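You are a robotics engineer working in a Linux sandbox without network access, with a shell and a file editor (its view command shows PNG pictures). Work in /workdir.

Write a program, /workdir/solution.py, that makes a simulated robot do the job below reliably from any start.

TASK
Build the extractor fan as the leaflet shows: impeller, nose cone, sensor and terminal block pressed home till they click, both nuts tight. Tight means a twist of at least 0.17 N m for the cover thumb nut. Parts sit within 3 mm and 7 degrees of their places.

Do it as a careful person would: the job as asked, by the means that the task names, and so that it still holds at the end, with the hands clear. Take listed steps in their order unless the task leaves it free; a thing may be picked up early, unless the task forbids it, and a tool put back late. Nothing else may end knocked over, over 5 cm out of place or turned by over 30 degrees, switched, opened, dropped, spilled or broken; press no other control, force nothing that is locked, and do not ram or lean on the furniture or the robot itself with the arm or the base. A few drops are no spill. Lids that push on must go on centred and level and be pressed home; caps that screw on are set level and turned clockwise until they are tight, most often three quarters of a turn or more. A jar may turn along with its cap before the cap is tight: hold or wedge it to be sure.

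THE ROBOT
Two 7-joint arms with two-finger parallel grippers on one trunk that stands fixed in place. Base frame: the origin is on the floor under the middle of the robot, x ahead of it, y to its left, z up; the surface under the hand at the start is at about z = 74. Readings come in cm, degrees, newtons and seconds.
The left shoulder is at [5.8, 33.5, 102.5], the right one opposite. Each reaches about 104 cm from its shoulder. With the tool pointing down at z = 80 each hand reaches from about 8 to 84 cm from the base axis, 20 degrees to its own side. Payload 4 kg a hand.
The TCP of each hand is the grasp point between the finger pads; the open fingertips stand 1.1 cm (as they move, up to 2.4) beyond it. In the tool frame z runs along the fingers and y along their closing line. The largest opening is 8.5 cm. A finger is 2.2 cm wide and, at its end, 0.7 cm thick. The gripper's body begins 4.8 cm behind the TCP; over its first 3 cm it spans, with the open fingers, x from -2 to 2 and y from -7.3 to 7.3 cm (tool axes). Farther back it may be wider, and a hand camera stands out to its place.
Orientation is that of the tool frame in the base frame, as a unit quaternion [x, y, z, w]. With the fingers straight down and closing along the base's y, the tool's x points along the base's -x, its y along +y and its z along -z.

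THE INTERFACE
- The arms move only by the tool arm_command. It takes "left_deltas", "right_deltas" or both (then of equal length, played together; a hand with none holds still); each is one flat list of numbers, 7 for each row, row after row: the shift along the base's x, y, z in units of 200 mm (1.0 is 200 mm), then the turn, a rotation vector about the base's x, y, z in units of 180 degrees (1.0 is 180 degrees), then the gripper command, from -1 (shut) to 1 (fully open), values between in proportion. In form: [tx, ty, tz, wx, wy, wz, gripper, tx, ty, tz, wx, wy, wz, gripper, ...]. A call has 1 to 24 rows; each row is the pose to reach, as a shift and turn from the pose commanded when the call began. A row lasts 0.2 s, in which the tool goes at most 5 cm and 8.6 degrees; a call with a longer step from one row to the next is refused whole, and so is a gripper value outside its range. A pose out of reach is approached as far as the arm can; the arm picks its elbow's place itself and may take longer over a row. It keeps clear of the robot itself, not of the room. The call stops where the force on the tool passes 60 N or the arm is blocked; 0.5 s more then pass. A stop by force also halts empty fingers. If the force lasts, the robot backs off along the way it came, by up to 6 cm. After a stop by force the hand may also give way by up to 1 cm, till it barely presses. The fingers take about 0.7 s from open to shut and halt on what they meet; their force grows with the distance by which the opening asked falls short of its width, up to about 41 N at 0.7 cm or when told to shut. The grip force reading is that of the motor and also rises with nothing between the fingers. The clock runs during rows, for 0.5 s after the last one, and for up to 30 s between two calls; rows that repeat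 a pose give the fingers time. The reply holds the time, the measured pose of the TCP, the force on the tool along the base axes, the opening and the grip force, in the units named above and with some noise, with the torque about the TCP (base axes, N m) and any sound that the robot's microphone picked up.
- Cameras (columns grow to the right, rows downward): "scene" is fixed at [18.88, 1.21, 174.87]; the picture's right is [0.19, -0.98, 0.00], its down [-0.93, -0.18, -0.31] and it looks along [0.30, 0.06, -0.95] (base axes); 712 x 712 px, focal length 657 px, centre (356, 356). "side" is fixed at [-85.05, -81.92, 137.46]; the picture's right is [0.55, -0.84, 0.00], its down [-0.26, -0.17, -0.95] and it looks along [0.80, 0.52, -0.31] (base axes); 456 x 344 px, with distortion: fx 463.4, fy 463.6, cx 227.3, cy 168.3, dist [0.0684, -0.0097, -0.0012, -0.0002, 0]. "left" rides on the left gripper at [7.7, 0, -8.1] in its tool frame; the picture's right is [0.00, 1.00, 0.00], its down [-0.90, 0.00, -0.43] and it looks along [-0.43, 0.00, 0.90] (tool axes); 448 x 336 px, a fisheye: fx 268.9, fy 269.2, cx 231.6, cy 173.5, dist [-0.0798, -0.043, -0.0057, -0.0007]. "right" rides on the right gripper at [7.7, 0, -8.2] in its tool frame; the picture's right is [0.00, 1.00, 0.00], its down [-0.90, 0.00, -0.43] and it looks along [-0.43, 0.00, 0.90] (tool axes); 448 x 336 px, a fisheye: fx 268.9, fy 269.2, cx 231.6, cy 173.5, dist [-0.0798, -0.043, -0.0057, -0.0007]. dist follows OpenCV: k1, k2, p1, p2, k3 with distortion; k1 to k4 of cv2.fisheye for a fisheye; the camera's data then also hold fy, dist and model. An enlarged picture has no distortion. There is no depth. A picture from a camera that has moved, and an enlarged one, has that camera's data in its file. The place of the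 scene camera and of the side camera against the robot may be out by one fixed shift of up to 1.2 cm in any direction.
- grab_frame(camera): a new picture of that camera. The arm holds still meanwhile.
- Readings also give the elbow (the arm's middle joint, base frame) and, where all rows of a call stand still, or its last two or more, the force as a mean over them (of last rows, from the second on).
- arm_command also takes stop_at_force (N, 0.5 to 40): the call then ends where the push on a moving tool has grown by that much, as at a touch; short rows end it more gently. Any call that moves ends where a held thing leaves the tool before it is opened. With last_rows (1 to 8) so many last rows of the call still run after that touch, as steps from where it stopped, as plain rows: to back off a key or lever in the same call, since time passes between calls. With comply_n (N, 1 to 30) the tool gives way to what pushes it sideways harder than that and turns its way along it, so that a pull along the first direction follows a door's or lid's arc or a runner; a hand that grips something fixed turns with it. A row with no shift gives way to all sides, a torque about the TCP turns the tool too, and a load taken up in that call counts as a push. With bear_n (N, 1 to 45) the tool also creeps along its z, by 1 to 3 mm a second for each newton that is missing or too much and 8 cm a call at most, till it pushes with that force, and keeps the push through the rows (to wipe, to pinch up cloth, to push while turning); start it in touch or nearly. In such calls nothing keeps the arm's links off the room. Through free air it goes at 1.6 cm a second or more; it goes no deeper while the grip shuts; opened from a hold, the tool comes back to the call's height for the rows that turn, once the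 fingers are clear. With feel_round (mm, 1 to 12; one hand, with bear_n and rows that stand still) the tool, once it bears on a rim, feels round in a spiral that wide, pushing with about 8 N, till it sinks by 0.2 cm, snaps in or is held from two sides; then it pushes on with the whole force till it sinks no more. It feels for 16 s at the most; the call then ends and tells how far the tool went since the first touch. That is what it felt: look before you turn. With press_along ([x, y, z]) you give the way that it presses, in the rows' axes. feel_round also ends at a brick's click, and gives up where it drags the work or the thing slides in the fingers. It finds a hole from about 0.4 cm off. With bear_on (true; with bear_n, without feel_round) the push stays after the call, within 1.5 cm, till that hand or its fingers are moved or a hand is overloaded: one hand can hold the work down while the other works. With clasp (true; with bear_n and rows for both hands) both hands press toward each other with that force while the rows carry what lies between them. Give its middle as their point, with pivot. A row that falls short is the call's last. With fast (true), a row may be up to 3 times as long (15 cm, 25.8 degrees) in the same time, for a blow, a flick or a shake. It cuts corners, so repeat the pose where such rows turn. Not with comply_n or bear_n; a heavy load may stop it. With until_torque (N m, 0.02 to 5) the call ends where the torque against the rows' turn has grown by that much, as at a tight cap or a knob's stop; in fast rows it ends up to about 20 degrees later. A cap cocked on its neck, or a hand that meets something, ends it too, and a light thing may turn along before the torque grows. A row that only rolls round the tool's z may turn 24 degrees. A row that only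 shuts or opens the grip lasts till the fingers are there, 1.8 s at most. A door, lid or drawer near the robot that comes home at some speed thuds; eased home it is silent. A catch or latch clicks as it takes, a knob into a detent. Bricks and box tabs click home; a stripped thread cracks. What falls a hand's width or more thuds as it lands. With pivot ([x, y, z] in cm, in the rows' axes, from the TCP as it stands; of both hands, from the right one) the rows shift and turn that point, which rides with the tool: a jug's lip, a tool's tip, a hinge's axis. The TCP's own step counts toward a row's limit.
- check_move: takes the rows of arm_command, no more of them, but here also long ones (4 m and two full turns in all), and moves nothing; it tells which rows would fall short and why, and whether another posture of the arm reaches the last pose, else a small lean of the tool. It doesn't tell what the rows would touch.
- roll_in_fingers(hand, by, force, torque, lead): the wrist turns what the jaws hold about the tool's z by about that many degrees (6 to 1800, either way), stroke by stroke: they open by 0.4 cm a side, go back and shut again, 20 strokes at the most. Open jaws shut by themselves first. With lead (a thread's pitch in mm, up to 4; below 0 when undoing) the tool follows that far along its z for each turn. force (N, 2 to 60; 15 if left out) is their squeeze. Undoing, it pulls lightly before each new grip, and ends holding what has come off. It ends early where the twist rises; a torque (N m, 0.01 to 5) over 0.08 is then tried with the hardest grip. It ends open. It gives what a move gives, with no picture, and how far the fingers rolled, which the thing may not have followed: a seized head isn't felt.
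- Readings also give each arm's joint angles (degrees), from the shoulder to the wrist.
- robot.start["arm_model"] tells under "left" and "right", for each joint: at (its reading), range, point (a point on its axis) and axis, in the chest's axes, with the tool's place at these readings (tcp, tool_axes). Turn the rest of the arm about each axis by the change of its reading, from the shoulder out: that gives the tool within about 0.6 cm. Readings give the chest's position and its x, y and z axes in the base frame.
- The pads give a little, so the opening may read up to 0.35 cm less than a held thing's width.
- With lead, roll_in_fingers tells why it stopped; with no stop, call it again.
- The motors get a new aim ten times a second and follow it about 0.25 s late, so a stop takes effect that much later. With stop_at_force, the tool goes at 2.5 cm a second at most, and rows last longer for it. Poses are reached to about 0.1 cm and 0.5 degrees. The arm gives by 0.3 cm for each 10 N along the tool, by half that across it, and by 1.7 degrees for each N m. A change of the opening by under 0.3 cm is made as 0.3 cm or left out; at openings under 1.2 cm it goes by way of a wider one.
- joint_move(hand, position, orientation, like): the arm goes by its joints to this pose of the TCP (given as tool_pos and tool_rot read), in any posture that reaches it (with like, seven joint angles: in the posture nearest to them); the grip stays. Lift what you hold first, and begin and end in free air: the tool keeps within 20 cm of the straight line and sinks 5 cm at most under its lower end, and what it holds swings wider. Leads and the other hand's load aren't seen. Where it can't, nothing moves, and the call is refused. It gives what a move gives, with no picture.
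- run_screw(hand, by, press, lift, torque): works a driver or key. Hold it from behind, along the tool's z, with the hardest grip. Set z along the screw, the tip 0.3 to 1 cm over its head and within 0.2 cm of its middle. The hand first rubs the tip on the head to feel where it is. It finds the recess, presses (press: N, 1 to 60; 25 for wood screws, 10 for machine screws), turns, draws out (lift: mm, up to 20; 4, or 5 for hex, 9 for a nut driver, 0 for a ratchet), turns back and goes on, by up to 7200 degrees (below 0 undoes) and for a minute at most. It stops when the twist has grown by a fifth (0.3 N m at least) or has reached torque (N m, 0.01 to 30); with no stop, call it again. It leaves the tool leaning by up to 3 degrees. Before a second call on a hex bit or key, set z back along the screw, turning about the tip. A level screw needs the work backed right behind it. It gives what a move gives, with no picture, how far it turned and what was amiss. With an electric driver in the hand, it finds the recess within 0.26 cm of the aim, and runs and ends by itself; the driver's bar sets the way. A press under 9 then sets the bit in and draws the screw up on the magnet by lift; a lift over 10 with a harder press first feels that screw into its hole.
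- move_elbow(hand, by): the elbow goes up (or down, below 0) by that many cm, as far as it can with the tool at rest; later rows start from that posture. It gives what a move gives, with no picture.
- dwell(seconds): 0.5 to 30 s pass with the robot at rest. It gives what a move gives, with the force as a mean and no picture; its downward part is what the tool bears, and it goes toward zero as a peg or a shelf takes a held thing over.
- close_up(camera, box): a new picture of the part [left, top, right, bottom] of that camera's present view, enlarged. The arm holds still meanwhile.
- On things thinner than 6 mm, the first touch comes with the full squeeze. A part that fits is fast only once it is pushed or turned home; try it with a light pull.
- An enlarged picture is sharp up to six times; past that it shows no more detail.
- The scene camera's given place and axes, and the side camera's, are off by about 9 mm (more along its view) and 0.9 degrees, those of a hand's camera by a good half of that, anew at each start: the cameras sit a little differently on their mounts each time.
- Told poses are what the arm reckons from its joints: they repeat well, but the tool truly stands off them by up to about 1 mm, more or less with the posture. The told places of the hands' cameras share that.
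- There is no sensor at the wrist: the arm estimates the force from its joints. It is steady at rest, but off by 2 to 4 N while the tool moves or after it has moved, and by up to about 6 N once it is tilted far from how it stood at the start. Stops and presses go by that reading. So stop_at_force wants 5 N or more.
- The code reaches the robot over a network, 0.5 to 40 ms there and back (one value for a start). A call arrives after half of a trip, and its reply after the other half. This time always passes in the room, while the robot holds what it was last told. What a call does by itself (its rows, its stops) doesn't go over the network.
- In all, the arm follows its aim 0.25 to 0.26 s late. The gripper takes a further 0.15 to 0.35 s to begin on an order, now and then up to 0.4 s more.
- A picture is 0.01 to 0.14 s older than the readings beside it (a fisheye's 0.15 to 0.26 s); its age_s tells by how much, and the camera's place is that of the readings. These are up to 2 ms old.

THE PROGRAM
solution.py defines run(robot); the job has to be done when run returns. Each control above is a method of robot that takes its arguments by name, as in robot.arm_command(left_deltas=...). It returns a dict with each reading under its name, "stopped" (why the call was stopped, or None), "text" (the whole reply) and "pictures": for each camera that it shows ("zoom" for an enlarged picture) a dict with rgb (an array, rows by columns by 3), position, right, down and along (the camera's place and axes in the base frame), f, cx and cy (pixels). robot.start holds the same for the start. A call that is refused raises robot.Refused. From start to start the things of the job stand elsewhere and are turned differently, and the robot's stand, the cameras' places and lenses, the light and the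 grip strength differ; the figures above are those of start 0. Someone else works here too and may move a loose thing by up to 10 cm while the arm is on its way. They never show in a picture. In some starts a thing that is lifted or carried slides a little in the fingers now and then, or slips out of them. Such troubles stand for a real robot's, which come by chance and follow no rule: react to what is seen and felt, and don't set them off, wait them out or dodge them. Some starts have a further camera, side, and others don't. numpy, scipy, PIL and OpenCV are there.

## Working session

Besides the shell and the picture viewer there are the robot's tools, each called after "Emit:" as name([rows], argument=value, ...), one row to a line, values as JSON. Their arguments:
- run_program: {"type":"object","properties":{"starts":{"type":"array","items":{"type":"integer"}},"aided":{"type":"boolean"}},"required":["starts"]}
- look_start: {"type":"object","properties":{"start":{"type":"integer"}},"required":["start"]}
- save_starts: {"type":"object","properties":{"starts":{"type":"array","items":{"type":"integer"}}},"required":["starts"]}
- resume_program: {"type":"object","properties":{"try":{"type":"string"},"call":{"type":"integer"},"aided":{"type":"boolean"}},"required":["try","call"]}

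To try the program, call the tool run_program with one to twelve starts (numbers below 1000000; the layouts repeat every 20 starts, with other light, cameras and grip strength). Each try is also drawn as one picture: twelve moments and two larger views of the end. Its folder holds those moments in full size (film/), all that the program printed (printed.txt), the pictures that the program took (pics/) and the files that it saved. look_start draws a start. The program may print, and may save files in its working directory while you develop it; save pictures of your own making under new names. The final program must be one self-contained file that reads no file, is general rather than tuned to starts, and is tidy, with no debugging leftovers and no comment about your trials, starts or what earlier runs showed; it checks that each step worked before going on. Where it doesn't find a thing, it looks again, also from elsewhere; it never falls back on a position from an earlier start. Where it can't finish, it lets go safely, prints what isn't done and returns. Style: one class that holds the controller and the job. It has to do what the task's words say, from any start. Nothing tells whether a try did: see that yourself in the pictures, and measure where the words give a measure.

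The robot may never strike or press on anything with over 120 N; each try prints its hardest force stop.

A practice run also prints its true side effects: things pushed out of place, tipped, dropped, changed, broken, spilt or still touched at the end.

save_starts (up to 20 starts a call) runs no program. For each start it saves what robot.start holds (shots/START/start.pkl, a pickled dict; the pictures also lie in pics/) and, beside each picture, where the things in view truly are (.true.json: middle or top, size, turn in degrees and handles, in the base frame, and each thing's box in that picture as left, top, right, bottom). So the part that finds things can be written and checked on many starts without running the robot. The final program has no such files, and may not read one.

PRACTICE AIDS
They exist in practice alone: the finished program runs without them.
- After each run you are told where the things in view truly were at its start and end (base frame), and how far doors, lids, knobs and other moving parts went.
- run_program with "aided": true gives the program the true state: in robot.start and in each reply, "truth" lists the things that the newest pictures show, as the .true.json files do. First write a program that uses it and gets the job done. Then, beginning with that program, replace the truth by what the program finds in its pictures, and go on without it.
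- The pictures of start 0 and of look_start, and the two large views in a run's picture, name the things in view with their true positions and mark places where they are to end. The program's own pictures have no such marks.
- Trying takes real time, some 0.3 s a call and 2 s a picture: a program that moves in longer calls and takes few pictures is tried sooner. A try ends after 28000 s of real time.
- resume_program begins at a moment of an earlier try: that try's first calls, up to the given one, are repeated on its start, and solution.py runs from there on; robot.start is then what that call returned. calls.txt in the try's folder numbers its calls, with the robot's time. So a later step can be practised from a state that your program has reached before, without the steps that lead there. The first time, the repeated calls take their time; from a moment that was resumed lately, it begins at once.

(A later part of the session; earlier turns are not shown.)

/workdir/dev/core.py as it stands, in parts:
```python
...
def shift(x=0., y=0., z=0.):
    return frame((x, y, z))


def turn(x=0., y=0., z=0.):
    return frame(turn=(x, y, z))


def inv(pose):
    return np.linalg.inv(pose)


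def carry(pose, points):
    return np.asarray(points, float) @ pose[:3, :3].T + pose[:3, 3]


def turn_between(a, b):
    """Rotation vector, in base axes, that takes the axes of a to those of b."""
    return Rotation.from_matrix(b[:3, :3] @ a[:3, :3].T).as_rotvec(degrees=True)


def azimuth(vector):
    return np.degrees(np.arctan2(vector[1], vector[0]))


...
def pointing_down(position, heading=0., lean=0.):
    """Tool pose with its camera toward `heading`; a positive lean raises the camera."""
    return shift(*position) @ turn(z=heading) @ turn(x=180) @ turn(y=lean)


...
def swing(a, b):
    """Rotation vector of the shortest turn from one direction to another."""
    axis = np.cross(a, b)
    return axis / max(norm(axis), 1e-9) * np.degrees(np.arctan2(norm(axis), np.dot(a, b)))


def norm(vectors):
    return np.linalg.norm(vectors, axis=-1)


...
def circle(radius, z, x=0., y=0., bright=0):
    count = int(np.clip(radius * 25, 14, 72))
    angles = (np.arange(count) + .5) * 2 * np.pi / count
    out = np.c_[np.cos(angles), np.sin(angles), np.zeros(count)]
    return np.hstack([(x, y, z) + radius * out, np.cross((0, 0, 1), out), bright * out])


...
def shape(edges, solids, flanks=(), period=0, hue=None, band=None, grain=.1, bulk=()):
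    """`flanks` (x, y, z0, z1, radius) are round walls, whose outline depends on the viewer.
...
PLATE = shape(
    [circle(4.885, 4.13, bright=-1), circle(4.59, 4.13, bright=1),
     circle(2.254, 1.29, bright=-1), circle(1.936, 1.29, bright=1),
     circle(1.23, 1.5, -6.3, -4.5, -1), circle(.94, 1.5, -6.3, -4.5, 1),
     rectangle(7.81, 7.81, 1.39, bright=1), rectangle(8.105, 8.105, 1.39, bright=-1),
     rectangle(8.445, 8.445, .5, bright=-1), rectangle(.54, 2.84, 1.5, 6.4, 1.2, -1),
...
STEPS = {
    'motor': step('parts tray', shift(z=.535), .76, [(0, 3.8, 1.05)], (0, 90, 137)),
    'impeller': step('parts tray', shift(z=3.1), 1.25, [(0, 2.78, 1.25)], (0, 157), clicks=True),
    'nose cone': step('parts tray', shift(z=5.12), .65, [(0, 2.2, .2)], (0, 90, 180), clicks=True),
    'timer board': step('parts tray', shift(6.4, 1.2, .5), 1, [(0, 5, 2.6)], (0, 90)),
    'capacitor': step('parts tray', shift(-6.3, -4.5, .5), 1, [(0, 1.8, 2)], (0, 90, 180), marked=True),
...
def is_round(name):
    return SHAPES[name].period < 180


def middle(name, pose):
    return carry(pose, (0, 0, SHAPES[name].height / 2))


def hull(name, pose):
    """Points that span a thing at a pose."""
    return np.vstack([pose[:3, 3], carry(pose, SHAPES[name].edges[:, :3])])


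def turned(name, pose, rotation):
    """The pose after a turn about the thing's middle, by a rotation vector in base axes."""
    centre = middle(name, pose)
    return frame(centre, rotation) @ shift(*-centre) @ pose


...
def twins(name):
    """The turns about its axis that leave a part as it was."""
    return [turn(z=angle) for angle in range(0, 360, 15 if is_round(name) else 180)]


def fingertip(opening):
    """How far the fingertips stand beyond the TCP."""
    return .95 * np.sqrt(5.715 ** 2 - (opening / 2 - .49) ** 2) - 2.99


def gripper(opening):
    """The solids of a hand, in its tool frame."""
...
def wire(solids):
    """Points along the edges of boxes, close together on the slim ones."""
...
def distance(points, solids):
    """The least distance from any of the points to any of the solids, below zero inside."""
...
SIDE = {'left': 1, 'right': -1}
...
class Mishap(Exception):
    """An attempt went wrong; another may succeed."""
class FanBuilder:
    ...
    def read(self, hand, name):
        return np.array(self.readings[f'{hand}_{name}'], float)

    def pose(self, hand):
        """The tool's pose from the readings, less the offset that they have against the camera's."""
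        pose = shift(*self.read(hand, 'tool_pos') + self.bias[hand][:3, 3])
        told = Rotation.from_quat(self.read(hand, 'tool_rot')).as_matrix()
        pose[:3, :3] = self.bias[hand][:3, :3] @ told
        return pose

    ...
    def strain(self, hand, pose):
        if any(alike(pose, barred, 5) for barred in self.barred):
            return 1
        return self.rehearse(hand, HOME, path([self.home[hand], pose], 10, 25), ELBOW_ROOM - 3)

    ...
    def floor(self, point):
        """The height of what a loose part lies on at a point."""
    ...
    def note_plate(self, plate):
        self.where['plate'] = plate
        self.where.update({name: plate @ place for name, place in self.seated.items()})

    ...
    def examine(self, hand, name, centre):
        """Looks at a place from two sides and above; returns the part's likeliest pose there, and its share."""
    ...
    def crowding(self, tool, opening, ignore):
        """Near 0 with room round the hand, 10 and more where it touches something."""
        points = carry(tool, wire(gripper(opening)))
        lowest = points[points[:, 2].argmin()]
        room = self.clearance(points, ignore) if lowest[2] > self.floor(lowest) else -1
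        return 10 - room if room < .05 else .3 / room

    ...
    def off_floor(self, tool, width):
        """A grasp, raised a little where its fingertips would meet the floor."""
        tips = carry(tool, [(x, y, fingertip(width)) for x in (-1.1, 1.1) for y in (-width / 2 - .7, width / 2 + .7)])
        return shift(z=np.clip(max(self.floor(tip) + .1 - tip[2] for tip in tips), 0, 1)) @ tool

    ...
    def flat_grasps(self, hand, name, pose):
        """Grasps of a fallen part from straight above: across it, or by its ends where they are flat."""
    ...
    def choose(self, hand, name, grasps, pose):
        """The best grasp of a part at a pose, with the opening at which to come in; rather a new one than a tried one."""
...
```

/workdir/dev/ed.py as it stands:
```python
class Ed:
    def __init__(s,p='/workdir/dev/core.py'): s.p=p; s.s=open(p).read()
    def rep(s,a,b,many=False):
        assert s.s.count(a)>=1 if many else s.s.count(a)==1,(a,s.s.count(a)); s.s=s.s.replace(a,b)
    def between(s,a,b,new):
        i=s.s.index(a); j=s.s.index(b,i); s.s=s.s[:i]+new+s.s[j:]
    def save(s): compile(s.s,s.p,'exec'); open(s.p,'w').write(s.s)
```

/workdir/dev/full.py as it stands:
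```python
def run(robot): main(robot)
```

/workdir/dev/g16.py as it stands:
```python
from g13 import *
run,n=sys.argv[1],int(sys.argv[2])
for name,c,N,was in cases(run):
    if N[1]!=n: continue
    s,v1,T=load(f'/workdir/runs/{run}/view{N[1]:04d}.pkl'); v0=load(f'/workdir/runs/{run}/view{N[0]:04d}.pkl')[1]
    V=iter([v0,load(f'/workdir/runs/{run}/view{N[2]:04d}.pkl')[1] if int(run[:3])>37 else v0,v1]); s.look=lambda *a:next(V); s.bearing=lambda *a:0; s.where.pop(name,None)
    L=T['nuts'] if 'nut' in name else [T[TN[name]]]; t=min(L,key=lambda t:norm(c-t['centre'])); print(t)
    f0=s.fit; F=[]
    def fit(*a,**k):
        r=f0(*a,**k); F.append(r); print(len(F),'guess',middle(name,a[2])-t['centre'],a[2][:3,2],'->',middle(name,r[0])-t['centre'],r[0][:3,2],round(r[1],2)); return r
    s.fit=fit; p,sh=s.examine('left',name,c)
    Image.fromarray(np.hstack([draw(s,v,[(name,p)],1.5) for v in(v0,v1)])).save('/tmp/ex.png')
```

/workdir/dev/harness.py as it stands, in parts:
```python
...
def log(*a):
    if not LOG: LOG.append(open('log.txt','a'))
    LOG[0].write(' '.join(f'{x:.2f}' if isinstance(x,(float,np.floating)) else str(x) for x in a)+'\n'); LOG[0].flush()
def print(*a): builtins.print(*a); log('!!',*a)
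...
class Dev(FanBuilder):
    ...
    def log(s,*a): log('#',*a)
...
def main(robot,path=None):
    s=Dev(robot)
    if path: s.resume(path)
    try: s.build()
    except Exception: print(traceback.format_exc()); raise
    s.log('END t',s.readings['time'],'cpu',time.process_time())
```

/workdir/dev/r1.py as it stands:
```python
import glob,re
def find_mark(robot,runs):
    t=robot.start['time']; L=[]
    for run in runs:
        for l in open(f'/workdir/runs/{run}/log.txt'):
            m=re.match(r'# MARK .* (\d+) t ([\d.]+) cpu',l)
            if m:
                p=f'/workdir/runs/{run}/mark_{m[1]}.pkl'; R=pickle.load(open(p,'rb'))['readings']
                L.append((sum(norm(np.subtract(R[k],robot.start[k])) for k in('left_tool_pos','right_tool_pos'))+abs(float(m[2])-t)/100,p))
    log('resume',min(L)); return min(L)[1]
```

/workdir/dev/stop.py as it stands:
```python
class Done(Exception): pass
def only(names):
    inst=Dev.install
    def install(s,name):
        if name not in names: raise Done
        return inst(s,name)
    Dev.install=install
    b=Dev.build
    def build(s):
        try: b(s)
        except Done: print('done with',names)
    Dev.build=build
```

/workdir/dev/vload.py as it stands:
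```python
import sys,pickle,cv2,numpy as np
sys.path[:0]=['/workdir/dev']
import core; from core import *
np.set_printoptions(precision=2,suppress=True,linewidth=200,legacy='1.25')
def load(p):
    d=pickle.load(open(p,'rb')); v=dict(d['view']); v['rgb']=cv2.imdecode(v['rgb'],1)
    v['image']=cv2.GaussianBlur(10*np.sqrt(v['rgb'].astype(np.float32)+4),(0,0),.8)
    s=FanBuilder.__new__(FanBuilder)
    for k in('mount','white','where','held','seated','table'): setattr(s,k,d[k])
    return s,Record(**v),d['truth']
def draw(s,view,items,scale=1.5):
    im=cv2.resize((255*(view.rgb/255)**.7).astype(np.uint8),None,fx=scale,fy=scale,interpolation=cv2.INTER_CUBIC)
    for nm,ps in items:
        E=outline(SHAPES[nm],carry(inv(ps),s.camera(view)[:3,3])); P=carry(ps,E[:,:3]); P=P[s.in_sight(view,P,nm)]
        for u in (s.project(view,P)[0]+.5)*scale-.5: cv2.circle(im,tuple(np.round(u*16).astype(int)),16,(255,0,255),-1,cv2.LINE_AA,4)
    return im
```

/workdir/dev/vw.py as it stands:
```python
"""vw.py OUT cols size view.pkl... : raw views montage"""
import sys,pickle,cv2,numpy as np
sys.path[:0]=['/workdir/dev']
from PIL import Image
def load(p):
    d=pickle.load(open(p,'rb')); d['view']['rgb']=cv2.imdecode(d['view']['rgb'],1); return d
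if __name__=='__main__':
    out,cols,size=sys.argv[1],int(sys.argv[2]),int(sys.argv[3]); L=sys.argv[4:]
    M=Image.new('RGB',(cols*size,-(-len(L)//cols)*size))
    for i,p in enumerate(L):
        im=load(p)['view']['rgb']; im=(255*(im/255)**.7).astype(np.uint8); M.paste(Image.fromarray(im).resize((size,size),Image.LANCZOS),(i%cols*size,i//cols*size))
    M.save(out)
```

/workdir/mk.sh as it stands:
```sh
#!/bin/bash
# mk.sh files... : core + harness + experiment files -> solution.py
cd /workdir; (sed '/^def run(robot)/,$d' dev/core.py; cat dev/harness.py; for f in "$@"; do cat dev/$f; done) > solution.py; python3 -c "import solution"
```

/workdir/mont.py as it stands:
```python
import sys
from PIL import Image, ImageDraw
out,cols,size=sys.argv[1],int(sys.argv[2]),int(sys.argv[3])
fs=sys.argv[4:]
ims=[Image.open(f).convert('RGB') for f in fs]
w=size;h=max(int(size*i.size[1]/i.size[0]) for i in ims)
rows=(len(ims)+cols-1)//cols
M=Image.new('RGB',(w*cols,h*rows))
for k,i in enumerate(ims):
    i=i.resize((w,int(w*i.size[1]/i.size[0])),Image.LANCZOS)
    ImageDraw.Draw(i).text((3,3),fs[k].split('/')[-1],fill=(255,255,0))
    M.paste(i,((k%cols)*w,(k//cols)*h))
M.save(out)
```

View /tmp/m.png

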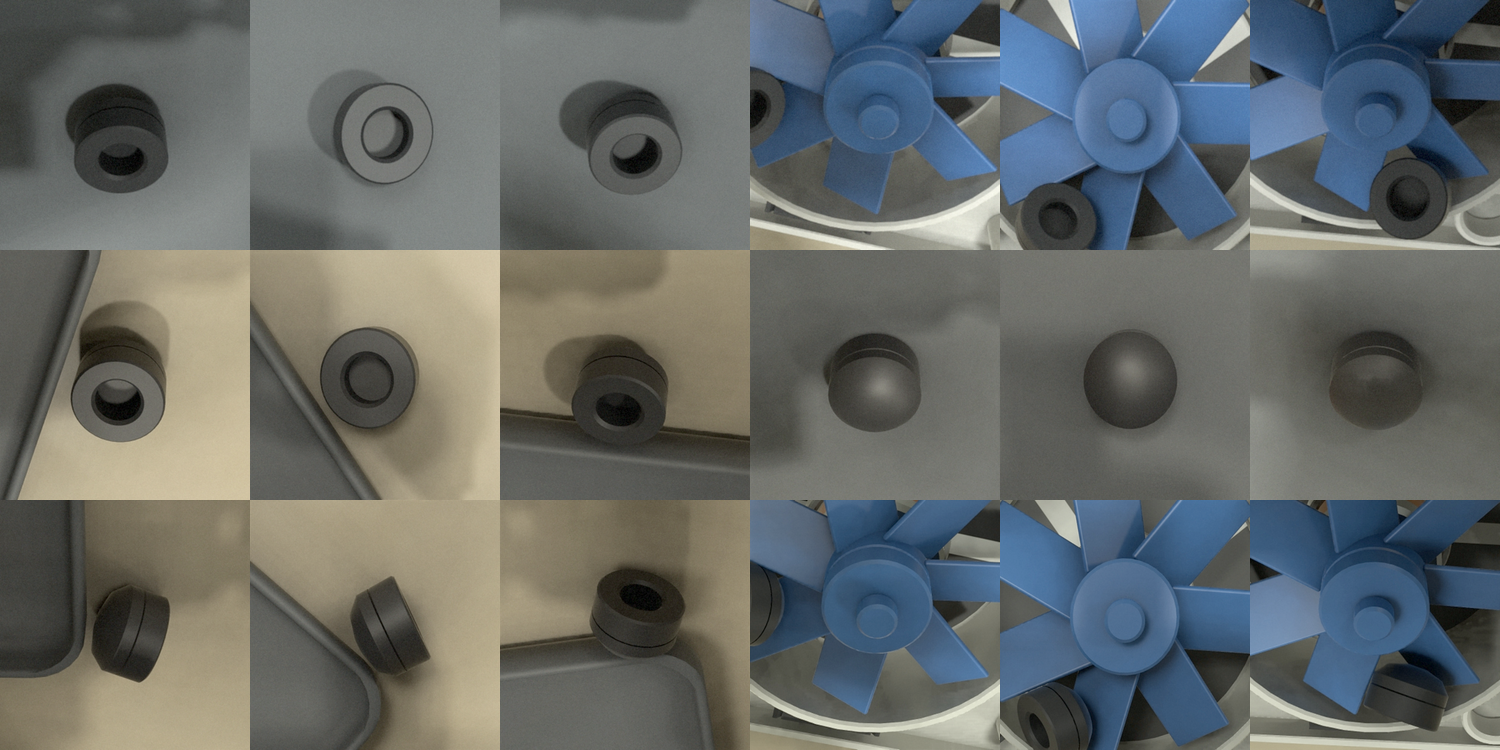

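```bash
cd /workdir/dev; export OMP_NUM_THREADS=1; grep -E "choose present|MARK" ../runs/043_start27/log.txt | head -12 | cut -c1-120
cat > g17.py <<'E'
from vload import *
def state(p):
    s=FanBuilder.__new__(FanBuilder); st=pickle.load(open(p,'rb')); s.__dict__.update(st); return s
if __name__=='__main__':
    import glob
    M=sorted(glob.glob('/workdir/runs/043_start27/mark_*.pkl'),key=lambda p:int(p.split('_')[-1][:-4]))
    s=state(M[3]); import re
    L=open('/workdir/runs/043_start27/log.txt').read().split('\n'); i=next(i for i,l in enumerate(L) if 'SHOVE' in l)
    N=[int(l.split()[0]) for l in L[:i] if 'close_up' in l][-3:]; V=iter([load(f'/workdir/runs/043_start27/view{n:04d}.pkl')[1] for n in N])
    s.look=lambda *a:next(V); s.where.pop('motor',None); p,sh=s.examine('left','motor',np.array([40.19,5.36,76.42])); s.where['motor']=p
    pickle.dump(s.where,open('/tmp/w27.pkl','wb')); print(M[3],sh,carry(inv(s.where['plate']),middle('motor',p)),p[:3,2])
    for t,w,c in s.flat_grasps('left','motor',p)[::5]: print(carry(inv(s.where['plate']),t[:3,3]),round(azimuth(t[:,0])),round(w,2),round(s.crowding(t,w,['motor']),2),s.strain('left',t))
E
python3 g17.py
```

```text
# MARK install motor 62 t 132.20 cpu 44.03
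# choose present left motor seating_grasps 1.22 open 5.20 hd -22 lean 0 strain 0.11
# MARK insert 72 t 147.10 cpu 46.46
# MARK install motor 82 t 176.60 cpu 61.20
# MARK search motor 83 t 177.60 cpu 61.21
# choose present left motor turning_grasps 10.40 open 5.20 hd -21 lean -9 strain 0.00
# choose present left motor flat_grasps 10.35 open 5.20 hd -21 lean 0 strain 0.02
# MARK search motor 100 t 245.20 cpu 102.05
# choose present left motor turning_grasps 10.39 open 5.20 hd -22 lean -9 strain 0.00
# choose present left motor flat_grasps 10.35 open 5.20 hd -22 lean 0 strain 0.01
# MARK search motor 118 t 313.80 cpu 139.59
# choose present left motor turning_grasps 10.43 open 5.20 hd -21 lean -9 strain 0.00
/workdir/runs/043_start27/mark_83.pkl 0.8138528138528138 [ 2.25 -1.3   2.39] [ 0.33 -0.12 -0.94]
[ 2.25 -1.3   2.91] -21 3.8 10.07 0.028745808883373334
[ 2.25 -1.3   3.26] -21 3.8 10.07 0.026365851868830285
[ 2.25 -1.3   3.61] -21 3.8 10.07 0.023995154492529668
[ 2.25 -1.3   3.96] -21 3.8 10.07 0.021633922265143712
[ 2.25 -1.3   4.31] -21 3.8 10.07 0.01928235907182234
[ 2.25 -1.3   2.91] 159 3.8 10.07 1
[ 2.25 -1.3   3.26] 159 3.8 10.07 1
[ 2.25 -1.3   3.61] 159 3.8 10.07 1
[ 2.25 -1.3   3.96] 159 3.8 10.07 1
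[ 2.25 -1.3   4.31] 159 3.8 10.07 1
```

```bash
cd /workdir/dev; export OMP_NUM_THREADS=1; cat > g18.py <<'E'
from g17 import *
s=state('/workdir/runs/043_start27/mark_83.pkl'); s.where=pickle.load(open('/tmp/w27.pkl','rb')); p=s.where['motor']; P=inv(s.where['plate'])
for t,w,c in s.flat_grasps('left','motor',p)[20:25]:
    pts=carry(P@t,wire(gripper(w))); print(carry(P,t[:3,3]),round(azimuth((P@t)[:,0])),round(w,2),round(s.crowding(t,w,['motor']),2),[round(distance(pts,[b]),2) for b in PLATE.bulk], s.floor(t[:3,3])-s.table, pts[:,2].min())
print(s.where.keys())
E
python3 g18.py
```

```text
[ 2.25 -1.3   4.31] 62 3.8 10.07 [2.6, -0.07, 0.92, 5.33, 0.99, 4.58, 2.8, 0.8, 0.95, 4.65, 4.28] 0.5 2.0386086556315046
[ 2.05 -1.7   4.31] 62 3.8 10.13 [2.79, -0.13, 0.76, 4.94, 1.2, 4.39, 2.37, 0.59, 0.79, 4.73, 4.38] 0.5 2.038634559414147
[ 2.46 -0.91  4.31] 62 3.8 10.14 [2.42, -0.14, 0.82, 5.72, 0.82, 4.78, 3.24, 1.11, 1.17, 4.6, 4.23] 0.5 2.038582751848862
[ 1.88 -2.01  4.31] 62 3.8 10.14 [2.93, -0.14, 0.75, 4.65, 1.44, 4.27, 2.04, 0.54, 0.74, 4.83, 4.49] 0.5 2.0386547068006404
[ 2.63 -0.6   4.31] 62 3.8 10.15 [2.29, -0.15, 0.75, 6.03, 0.71, 4.94, 3.59, 1.39, 1.41, 4.59, 4.21] 0.5 2.038562604462369
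dict_keys(['plate', 'cover tray', 'behind cover tray', 'cover', 'first nut', 'second nut', 'parts tray', 'behind parts tray', 'holder', 'impeller', 'timer board', 'terminal block', 'capacitor', 'sensor', 'nose cone', 'motor'])
```

```bash
cd /workdir/dev; export OMP_NUM_THREADS=1; python3 - <<'E'
from ed import Ed
e=Ed()
e.between("    def flat_grasps(","    def choose(",'''    def flat_grasps(self, hand, name, pose):
        """Grasps of a fallen part from above: along its axis, across it, or by its ends where they are flat."""
        steep, flat, grasps = abs(pose[2, 2]) > .85, abs(pose[2, 2]) < .3, []
        plumb = turned(name, pose, steep * swing(pose[:3, 2], (0, 0, pose[2, 2])))
        centre, points = middle(name, pose), hull(name, plumb)
        apart = 90 if steep or flat and (STEPS[name].marked or not is_round(name)) else 180
        for heading in np.arange(0, 360, 30 if steep and is_round(name) else apart):
            heading += azimuth(plumb[:, 0 if steep else 2])
            width = np.ptp(carry(turn(z=-heading), points)[:, 1])
            for height, aside in product(np.arange(.1, .4 * np.ptp(points[:, 2]), .35), (0, -.45, .45, -.8, .8)):
                tip = pointing_down(np.r_[centre[:2], points[:, 2].min() + height], heading) @ shift(x=aside)
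                tool = pose @ inv(plumb) @ tip @ shift(z=-fingertip(width))
                grasps.append((self.off_floor(tool, width), width, 2 * aside ** 2))
        return grasps

''')
e.rep("CONE = shape([circle(1.1, .05), circle(1.1, .67), circle(1.08, 1.05)],","CONE = shape([circle(1.1, .05), circle(1.1, .67), circle(1.08, 1.05), circle(.6, 0, bright=1)],")
e.save()
E
cat > g18.py <<'E'
from g17 import *
s=state('/workdir/runs/043_start27/mark_83.pkl'); s.where=pickle.load(open('/tmp/w27.pkl','rb')); p=s.where['motor']; P=inv(s.where['plate'])
import time; t=time.time(); g=s.choose('left','motor',s.flat_grasps,p); print(g.cost,g.opening,P@g.tool,time.time()-t)
E
python3 g18.py; sed -i 's/^    f0=s.fit; F=\[\]/    f0=s.fit; F=[]; import os/; s/F.append(r); print(len(F)/F.append(r); r[1]>float(os.environ.get("TH",0)) and print(len(F)/' g16.py; for c in "28 335" "29 417"; do TH=.55 python3 g16.py 043_start$c | cut -c1-160 | awk '!s[$NF $(NF-1)]++' | head -24; cp /tmp/ex.png /tmp/ex_${c:0:2}.png; done; python3 ../mont.py /tmp/m.png 1 900 /tmp/ex_28.png /tmp/ex_29.png 2>&1 | tail -1
```

```text
10.475754569737534 5.196935283299597 [[ 0.97 -0.2   0.16  1.95]
 [-0.24 -0.92  0.31 -1.89]
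 [ 0.09 -0.34 -0.94  4.15]
 [ 0.    0.    0.    1.  ]] 4.3917083740234375
{'name': 'nose cone', 'centre': [36.1, 25.0, 75.1], 'size': [2.2, 2.2, 1.5], 'yaw': 88.0, 'tilt': 171, 'foot_top_z': [74.1, 76.1]}
1 guess [-0.33 -0.03  0.12] [0. 0. 1.] -> [-0.21 -0.05  0.38] [ 0.01 -0.07  1.  ] 0.61
5 guess [0.27 0.37 0.67] [0.67 0.55 0.5 ] -> [0.17 0.25 0.49] [0.72 0.59 0.36] 0.59
11 guess [0.07 0.07 0.17] [ 0.46  0.19 -0.87] -> [-0.1   0.03  0.07] [ 0.1   0.11 -0.99] 0.83
13 guess [-0.23 -0.03 -0.33] [-0. -0. -1.] -> [-0.14  0.01  0.04] [ 0.06  0.11 -0.99] 0.74
15 guess [-0.1   0.03  0.07] [ 0.1   0.11 -0.99] -> [-0.12  0.02  0.05] [ 0.09  0.12 -0.99] 0.8
16 guess [-0.16 -0.03  0.58] [-0.1  -0.11  0.99] -> [-0.17 -0.04  0.45] [-0.07 -0.12  0.99] 0.75
17 guess [-0.14  0.01  0.04] [ 0.06  0.11 -0.99] -> [-0.11  0.03  0.06] [ 0.09  0.12 -0.99] 0.82
18 guess [-0.17 -0.05  0.56] [-0.06 -0.11  0.99] -> [-0.19 -0.04  0.43] [-0.04 -0.12  0.99] 0.7
19 guess [-0.21 -0.05  0.38] [ 0.01 -0.07  1.  ] -> [-0.18 -0.05  0.43] [-0.04 -0.12  0.99] 0.73
20 guess [-0.21 -0.02 -0.14] [-0.01  0.07 -1.  ] -> [-0.13  0.01  0.05] [ 0.06  0.12 -0.99] 0.77
22 guess [-0.11  0.03  0.06] [-0.2   0.29 -0.93] -> [-0.14  0.02  0.05] [ 0.06  0.12 -0.99] 0.75
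23 guess [-0.11  0.03  0.06] [-0.21 -0.05 -0.98] -> [-0.18 -0.04 -0.01] [ 0.01  0.05 -1.  ] 0.66
24 guess [-0.11  0.03  0.06] [ 0.09 -0.22 -0.97] -> [-0.13 -0.    0.04] [ 0.08  0.11 -0.99] 0.76
26 guess [-0.11  0.03  0.06] [ 0.38  0.29 -0.88] -> [-0.05  0.07  0.12] [ 0.47  0.34 -0.81] 0.56
29 guess [-0.12  0.02  0.05] [-0.21  0.29 -0.93] -> [-0.12  0.03  0.06] [ 0.09  0.12 -0.99] 0.79
30 guess [-0.12  0.02  0.05] [-0.21 -0.05 -0.98] -> [-0.19 -0.06 -0.02] [-0.    0.02 -1.  ] 0.65
32 guess [-0.12  0.02  0.05] [ 0.38 -0.05 -0.92] -> [-0.1   0.01  0.09] [ 0.11  0.09 -0.99] 0.81
36 guess [-0.13  0.01  0.05] [-0.23  0.29 -0.93] -> [-0.19  0.    0.02] [-0.01  0.09 -1.  ] 0.62
37 guess [-0.13  0.01  0.05] [-0.24 -0.06 -0.97] -> [-0.2  -0.07 -0.03] [-0.01  0.01 -1.  ] 0.64
38 guess [-0.13  0.01  0.05] [ 0.06 -0.23 -0.97] -> [-0.15 -0.02  0.02] [ 0.04  0.08 -1.  ] 0.7
{'name': 'nose cone', 'centre': [32.0, 4.8, 75.1], 'size': [2.2, 2.2, 1.5], 'yaw': 159.0, 'tilt': 91, 'foot_top_z': [73.5, 76.7]}
15 guess [0.09 0.08 0.1 ] [0.32 0.02 0.95] -> [0.04 0.07 0.03] [0.24 0.01 0.97] 0.59
18 guess [0.04 0.08 0.12] [0.37 0.9  0.22] -> [0.07 0.15 0.06] [0.36 0.93 0.05] 0.75
19 guess [-0.01  0.05 -0.13] [ 0.1  -0.05  0.99] -> [0.01 0.05 0.01] [ 0.19 -0.04  0.98] 0.59
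21 guess [0.07 0.15 0.06] [0.36 0.86 0.37] -> [0.1  0.19 0.12] [0.38 0.91 0.16] 0.6
22 guess [0.07 0.15 0.06] [0.38 0.92 0.1 ] -> [0.07 0.14 0.07] [0.35 0.94 0.05] 0.72
23 guess [0.07 0.15 0.06] [ 0.33  0.92 -0.21] -> [0.06 0.13 0.05] [ 0.35  0.94 -0.01] 0.77
24 guess [0.07 0.15 0.06] [ 0.36  0.89 -0.27] -> [0.06 0.11 0.07] [ 0.35  0.94 -0.03] 0.78
25 guess [0.07 0.15 0.06] [ 0.35  0.94 -0.  ] -> [0.07 0.14 0.05] [0.35 0.94 0.02] 0.74
26 guess [0.07 0.15 0.06] [0.3  0.9  0.32] -> [0.09 0.19 0.09] [0.36 0.93 0.1 ] 0.7
27 guess [0.07 0.15 0.06] [0.36 0.93 0.05] -> [0.06 0.14 0.06] [0.35 0.94 0.03] 0.71
28 guess [0.04 0.07 0.03] [ 0.24 -0.33  0.91] -> [-0.01 -0.04  0.04] [ 0.18 -0.14  0.97] 0.55
31 guess [0.04 0.07 0.03] [0.24 0.34 0.91] -> [0.02 0.04 0.04] [0.34 0.45 0.82] 0.59
32 guess [0.04 0.07 0.03] [-0.05  0.18  0.98] -> [0.03 0.06 0.04] [ 0.13 -0.04  0.99] 0.62
33 guess [0.04 0.07 0.03] [-0.05 -0.17  0.98] -> [0.01 0.04 0.02] [ 0.18 -0.04  0.98] 0.58
34 guess [0.04 0.07 0.03] [0.24 0.01 0.97] -> [0.06 0.07 0.08] [ 0.23 -0.01  0.97] 0.58
37 guess [0.01 0.05 0.01] [0.47 0.13 0.87] -> [0.05 0.08 0.05] [0.45 0.12 0.89] 0.56
38 guess [0.01 0.05 0.01] [0.19 0.3  0.94] -> [0.02 0.05 0.05] [0.31 0.45 0.84] 0.57
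40 guess [0.01 0.05 0.01] [-0.11 -0.21  0.97] -> [-0.03 -0.07  0.07] [ 0.14 -0.14  0.98] 0.57
41 guess [0.01 0.05 0.01] [ 0.19 -0.04  0.98] -> [ 0.    0.05 -0.01] [ 0.2  -0.04  0.98] 0.61
42 guess [0.06 0.11 0.03] [0.35 0.94 0.  ] -> [0.07 0.13 0.04] [ 0.36  0.93 -0.  ] 0.75
```

```bash
cd /workdir/dev; export OMP_NUM_THREADS=1; cat > g18.py <<'E'
from g17 import *
s=state('/workdir/runs/043_start27/mark_83.pkl'); s.where=pickle.load(open('/tmp/w27.pkl','rb')); p=s.where['motor']; P=inv(s.where['plate'])
G=s.flat_grasps('left','motor',p); print(len(G), carry(P@p,[(0,0,0),(0,0,2.39),(0,0,3.8)]))
for t,w,c in G[20::25]:
    pts=carry(P@t,wire(gripper(w+.3))); print(carry(P,t[:3,3]),round(azimuth((P@t)[:,0])),round(w,2),round(s.crowding(t,w,['motor']),2),[round(distance(pts,[b]),2) for b in PLATE.bulk], round(pts[:,2].min(),2),round(s.strain('left',t),2))
E
python3 g18.py;  python3 vw.py /tmp/m.png 3 400 ../runs/043_start27/view00{89,92,95}.pkl || ls ../runs/043_start27/view00[89]*
```

```text
300 [[ 1.94 -1.89  4.17]
 [ 2.33 -1.15  1.94]
 [ 2.56 -0.71  0.62]]
[ 1.95 -1.89  4.15] -71 3.8 10.14 [2.82, -0.12, 0.03, 3.69, 1.16, 4.26, 2.11, 2.75, 2.23, 8.42, 8.36] 1.12 0.06
[ 1.95 -1.89  4.15] -42 3.8 10.14 [2.76, -0.15, 0.03, 3.54, 1.67, 5.12, 1.0, 3.95, 3.65, 9.29, 8.55] 1.04 0.04
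[ 1.95 -1.89  4.15] -14 3.8 10.13 [2.88, -0.13, 0.67, 5.1, 2.47, 6.57, 0.89, 3.21, 3.41, 7.76, 7.77] 1.04 0.1
[ 1.95 -1.89  4.15] 15 3.8 10.15 [2.87, -0.14, 1.27, 6.66, 2.24, 5.88, 0.78, 1.05, 1.25, 5.78, 5.32] 1.11 0.34
[ 1.95 -1.89  4.15] 46 3.8 10.15 [2.79, -0.14, 1.3, 5.8, 1.24, 4.66, 2.25, 0.52, 0.61, 5.8, 5.39] 1.43 0.62
[ 1.95 -1.89  4.15] 78 3.8 10.14 [2.88, -0.13, 0.31, 3.88, 1.24, 4.36, 3.42, 0.28, 0.29, 6.25, 6.15] 1.45 0.94
[ 1.95 -1.89  4.15] 109 3.8 10.14 [2.82, -0.12, 0.03, 3.69, 1.16, 4.26, 2.11, 2.75, 2.23, 7.78, 6.52] 1.12 1
[ 1.95 -1.89  4.15] 138 3.8 10.14 [2.76, -0.15, 0.03, 3.54, 1.67, 5.12, 1.0, 3.95, 3.65, 7.04, 5.84] 1.04 1
[ 1.95 -1.89  4.15] 166 3.8 10.13 [2.88, -0.13, 0.67, 5.1, 2.47, 6.57, 0.89, 3.21, 3.41, 7.76, 7.77] 1.04 1
[ 1.95 -1.89  4.15] -165 3.8 10.15 [2.87, -0.14, 1.27, 6.66, 2.24, 5.88, 0.78, 1.05, 1.25, 5.78, 5.32] 1.11 1
[ 1.95 -1.89  4.15] -134 3.8 10.15 [2.79, -0.14, 1.3, 5.8, 1.24, 4.66, 2.25, 0.52, 0.61, 5.8, 5.39] 1.43 1
[ 1.95 -1.89  4.15] -102 3.8 10.14 [2.88, -0.13, 0.31, 3.88, 1.24, 4.36, 3.42, 0.28, 0.29, 6.25, 6.15] 1.45 1
```

View /tmp/m.png

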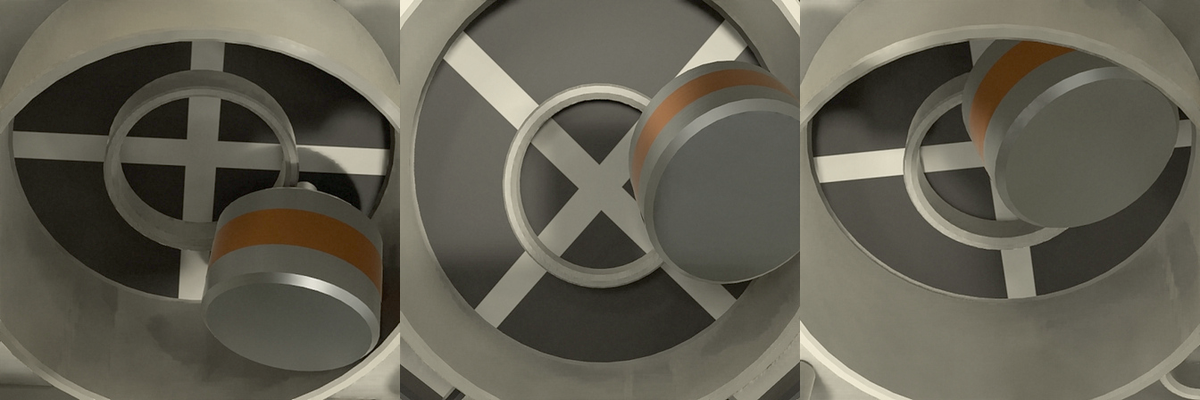

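```bash
cd /workdir/dev; export OMP_NUM_THREADS=1; python3 - <<'E'
from ed import Ed
e=Ed()
e.rep("""        centre, points = middle(name, pose), hull(name, plumb)
""","""        centre, points = middle(name, pose), hull(name, plumb)
        waist = .4 * np.ptp(points[:, 2])
""")
e.rep("""np.arange(.1, .4 * np.ptp(points[:, 2]), .35), (0, -.45, .45, -.8, .8)):""","""np.arange(.1, waist * (1 + .8 * steep), .35), (0, -.45, .45, -.8, .8)):""")
e.rep("""width, 2 * aside ** 2))""","""width, 2 * aside ** 2 + 2 * max(height - waist, 0)))""")
e.rep("""        if best[1] < .55:
            raise Mishap(f'the {name} was not found')""","""        if best[1] < .62:
            raise Mishap(f'the {name} was not found')""")
e.save()
E
cat > g18.py <<'E'
from g17 import *
s=state('/workdir/runs/043_start27/mark_83.pkl'); s.where=pickle.load(open('/tmp/w27.pkl','rb')); p=s.where['motor']; P=inv(s.where['plate'])
import time; t=time.time(); g=s.choose('left','motor',s.flat_grasps,p); print(g.cost,g.opening,P@g.tool,time.time()-t)
E
python3 g18.py; L=($(cd ../runs; ls -d 028* 034* 043*)); python3 g15.py ${L[@]:0:4} > /tmp/a.txt 2>&1 &  python3 g15.py ${L[@]:8} | cut -c1-60; wait; cut -c1-60 /tmp/a.txt
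cat > r3.py <<'E'
def run(robot):
    only(['motor']); main(robot,find_mark(robot,['043_start27']))
E
cd ..; ./mk.sh stop.py r1.py r3.py
```

```text
10.475754569737534 5.196935283299597 [[ 0.97 -0.2   0.16  1.95]
 [-0.24 -0.92  0.31 -1.89]
 [ 0.09 -0.34 -0.94  4.15]
 [ 0.    0.    0.    1.  ]] 8.260891199111938
start27 mot 0.86/0.47 imp 1.49/0.00 con 0.95/0.50 boa 0.93/0
start28 mot 0.81/0.57 imp 1.51/0.00 con 0.93/0.51 boa 0.75/0
start29 mot 0.84/0.38 imp 1.35/0.00 con 0.91/0.31 boa 0.87/0
start30 mot 0.85/0.67 imp 1.48/0.00 con 0.96/0.51 boa 0.87/0
start11 mot 0.85/0.50 imp 1.46/0.00 con 0.93/0.19 boa 0.97/0
_start2 mot 0.79/0.54 imp 1.41/0.00 con 0.94/0.54 boa 0.96/0
_start7 mot 0.84/0.46 imp 1.48/0.00 con 0.93/0.52 boa 0.96/0
_start8 mot 0.81/0.55 imp 1.50/0.00 con 0.93/0.51 boa 0.78/0
```

```bash
cd /workdir/dev; export OMP_NUM_THREADS=1; cat > g18.py <<'E'
from g17 import *
s=state('/workdir/runs/043_start27/mark_83.pkl'); s.where=pickle.load(open('/tmp/w27.pkl','rb')); p=s.where['motor']; P=inv(s.where['plate'])
G=s.flat_grasps('left','motor',p); n=len(G)//12
for t,w,c in G[n:2*n][-15:]:
    pts=carry(P@t,wire(gripper(w+.3))); d=[distance(q[None],[PLATE.bulk[1]]) for q in pts]; print(carry(P,t[:3,3]),round(azimuth((P@t)[:,0])),round(c,2),round(s.crowding(t,w,['motor']),2),[round(distance(pts,[b]),2) for b in PLATE.bulk[1:3]], round(pts[:,2].min(),2),pts[np.argmin(d)])
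E
python3 g18.py
```

```text
[ 1.89 -1.99  4.48] -42 0.66 10.13 [-0.14, 0.32] 1.36 [ 0.86 -4.67  3.82]
[ 1.56 -1.69  4.52] -42 1.07 10.14 [-0.11, 0.3] 1.41 [ 0.14 -4.77  3.66]
[ 2.22 -2.3   4.43] -42 1.07 10.15 [-0.14, 0.42] 1.32 [ 1.67 -4.44  3.71]
[ 1.3  -1.46  4.55] -42 1.94 3.73 [-0.03, 0.31] 1.44 [-0.17 -4.62  3.95]
[ 2.48 -2.53  4.4 ] -42 1.94 10.14 [-0.14, 0.53] 1.29 [ 4.72 -0.41  3.8 ]
[ 1.83 -2.1   4.8 ] -42 1.36 10.13 [-0.12, 0.67] 1.69 [ 4.74 -0.41  3.79]
[ 1.5  -1.8   4.85] -42 1.77 10.12 [-0.12, 0.65] 1.73 [ 0.17 -4.7   3.46]
[ 2.17 -2.4   4.76] -42 1.77 10.15 [-0.13, 0.75] 1.65 [ 4.72 -0.26  3.53]
[ 1.25 -1.57  4.88] -42 2.64 5.1 [-0.06, 0.65] 1.77 [-0.18 -4.64  4.02]
[ 2.42 -2.64  4.73] -42 2.64 10.15 [-0.13, 0.86] 1.62 [ 2.15 -4.24  2.38]
[ 1.78 -2.21  5.13] -42 2.06 10.12 [-0.14, 1.01] 2.02 [ 0.67 -4.68  2.43]
[ 1.45 -1.91  5.17] -42 2.47 10.11 [-0.14, 1.0] 2.06 [ 0.16 -4.73  3.52]
[ 2.11 -2.51  5.09] -42 2.47 10.12 [-0.13, 1.09] 1.98 [ 4.58 -1.27  3.86]
[ 1.19 -1.67  5.21] -42 3.34 9.96 [-0.05, 1.0] 2.1 [-0.19 -4.66  4.08]
[ 2.37 -2.75  5.06] -42 3.34 10.14 [-0.14, 1.19] 1.94 [ 4.71 -0.42  3.85]
```

```bash
cd /workdir; export OMP_NUM_THREADS=1; cp dev/core.py dev/core_v9.py; (timeout 570 python3 dev/mock.py "range(0,5)" "nose cone,capacitor" > /tmp/a.txt 2>&1 &); timeout 570 python3 dev/mock.py "range(5,10)" "motor,first nut,sensor" > /tmp/b.txt 2>&1; cat /tmp/a.txt /tmp/b.txt | cut -c1-170; ./mk.sh full.py
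```

```text
0/0 t=158 y=48/47 unw=0 nose cone left the fingers. ok | DROP nose cone up=-1 floor=0.4 [-25.4   6.5]
0/0 t=174 y=52/48 unw=1 capacitor left the fingers. ok | DROP capacitor up=-1 floor=0.4 [-24.4  18.5]
1/1 t=85 y=50/53 unw=0 nose cone left the fingers. ok | DROP nose cone up=1 floor=0.4 [-20.8   1.4]
1/1 t=163 y=52/53 unw=0 capacitor left the fingers. ok | DROP capacitor up=-1 floor=0.4 [-28.2   7.3]
2/2 t=131 y=52/47 unw=0 nose cone left the fingers. ok | DROP nose cone up=-1 floor=0.4 [-15.7   1.5]
2/2 t=136 y=50/47 unw=0 capacitor left the fingers. ok | DROP capacitor up=-1 floor=0.4 [-17.7   3.7]
3/3 t=96 y=45/46 unw=0 nose cone left the fingers. ok | DROP nose cone up=1 floor=0.4 [-17.3   2.2]
3/3 t=90 y=45/46 unw=0 capacitor left the fingers. ok | DROP capacitor up=1 floor=0.4 [-23.   12.7]
4/4 t=131 y=53/53 unw=0 nose cone left the fingers. ok | DROP nose cone up=0 floor=0.4 [-17.8   3.4]
4/4 t=89 y=50/53 unw=0 capacitor left the fingers. ok | DROP capacitor up=1 floor=0.4 [-18.   7.]
5/5 t=145 y=55/56 unw=1 motor left the fingers. ok | DROP motor up=-1 floor=0.4 [-13.3  -9.9]
5/5 t=173 y=45/56 unw=0 first nut left the fingers. ok | DROP first nut up=1 floor=0.4 [27.6 -9.8]
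5/5 t=101 y=44/56 unw=0 sensor left the fingers. ok | DROP sensor up=1 floor=0.4 [-22.    7.7]
6/6 t=161 y=47/49 unw=0 motor left the fingers. ok | DROP motor up=-1 floor=0.0 [-15.5  -1.8]
6/6 t=178 y=43/49 unw=0 first nut left the fingers. ok | DROP first nut up=-1 floor=7.3 [ 8.1 -5.5] hit119:-0.05:first nut hit119:-0.33:first nut hit130:-0.33:first nut
6/6 t=197 y=49/49 unw=1 sensor left the fingers. ok | DROP sensor up=-1 floor=0.4 [-28.5   2.9]
7/7 t=95 y=49/50 unw=1 motor left the fingers. ok | DROP motor up=1 floor=0.4 [-18.6  -2.4]
7/7 t=186 y=53/50 unw=1 first nut left the fingers. ok | DROP first nut up=1 floor=0.4 [18.4 -9.9]
7/7 t=112 y=52/50 unw=1 sensor left the fingers. ok | DROP sensor up=1 floor=0.4 [-22.9   4.2]
8/8 t=179 y=48/45 unw=1 motor left the fingers. ok | DROP motor up=-1 floor=0.0 [-11.   -5.6]
8/8 t=189 y=54/45 unw=1 first nut left the fingers. ok | DROP first nut up=1 floor=7.3 [ 5.  -4.5] hit61:-0.05:first nut
8/8 t=202 y=53/45 unw=2 sensor left the fingers. ok | DROP sensor up=-1 floor=0.4 [-27.9  -1.6] hit60:-0.55:sensor
9/9 t=130 y=43/47 unw=0 motor left the fingers. ok | DROP motor up=0 floor=0.5 [6. 6.]
9/9 t=177 y=43/47 unw=0 first nut left the fingers. ok | DROP first nut up=0 floor=7.3 [ 5.7 -7.1]
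9/9 t=121 y=47/47 unw=0 sensor left the fingers. ok | DROP sensor up=0 floor=0.4 [-31.7   2.1]
```

```bash
cd /workdir/dev; export OMP_NUM_THREADS=1; awk 'length>120 {print FNR": "$0}' core.py; python3 - <<'E'
from ed import Ed
e=Ed()
e.rep("""        while self.strain(hand, tool) > .9:
            tool[:2, 3] += .1 * ((42, 25 * SIDE[hand]) - tool[:2, 3])
""","""        while self.strain(hand, tool) > .9 and norm(inward := (42, 25 * SIDE[hand]) - tool[:2, 3]) > 1:
            tool[:2, 3] += .1 * inward
""")
e.rep("""            place = inv(self.where['plate']) @ self.where[name]
            if norm((place - job.seat)[:2, 3]) < .5 and (place - job.seat)[2, 3] < .8 * job.depth and place[2, 2] > .99:
                self.seated[name] = job.seat @ min(twins(name), key=lambda twin: norm(turn_between(job.seat @ twin, place)))
""","""            place = inv(self.where['plate'] @ job.seat) @ self.where[name]
            if norm(place[:2, 3]) < .5 and place[2, 3] < .8 * job.depth and place[2, 2] > .99:
                self.seated[name] = job.seat @ min(twins(name), key=lambda twin: norm(turn_between(twin, place)))
                self.note_plate(self.where['plate'])
""")
e.rep('''        """The best grasp of a part at a pose, with the opening at which to come in; rather a new one than a tried one."""''',
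'''        """The best grasp of a part at a pose and the opening to come in with; rather new than tried."""''')
e.rep("""        left_over += [f'click of the {name}' for name in self.finished if STEPS[name].clicks and name not in self.clicked]
""","""        left_over += [f'click of the {name}' for name in self.finished
                      if STEPS[name].clicks and name not in self.clicked]
""")
e.save()
E
awk 'length>120 {print FNR": "$0}' core.py; python3 -m pyflakes core.py 2>&1 | head; cd ..; timeout 500 python3 dev/mock.py "range(10,12)" | cut -c1-200; cp dev/core.py solution.py; python3 -c "import solution"; md5sum solution.py
```

```text
1150:         """The best grasp of a part at a pose, with the opening at which to come in; rather a new one than a tried one."""
1428:                 self.seated[name] = job.seat @ min(twins(name), key=lambda twin: norm(turn_between(job.seat @ twin, place)))
1485:         left_over += [f'click of the {name}' for name in self.finished if STEPS[name].clicks and name not in self.clicked]
python3.13: No module named pyflakes
10/10 t=571 y=54/48 unw=2 The fan is built. | 
11/11 t=534 y=54/48 unw=1 The fan is built. | 
97874124cceedcd48f91b1c2f8f8ad6a  solution.py
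```

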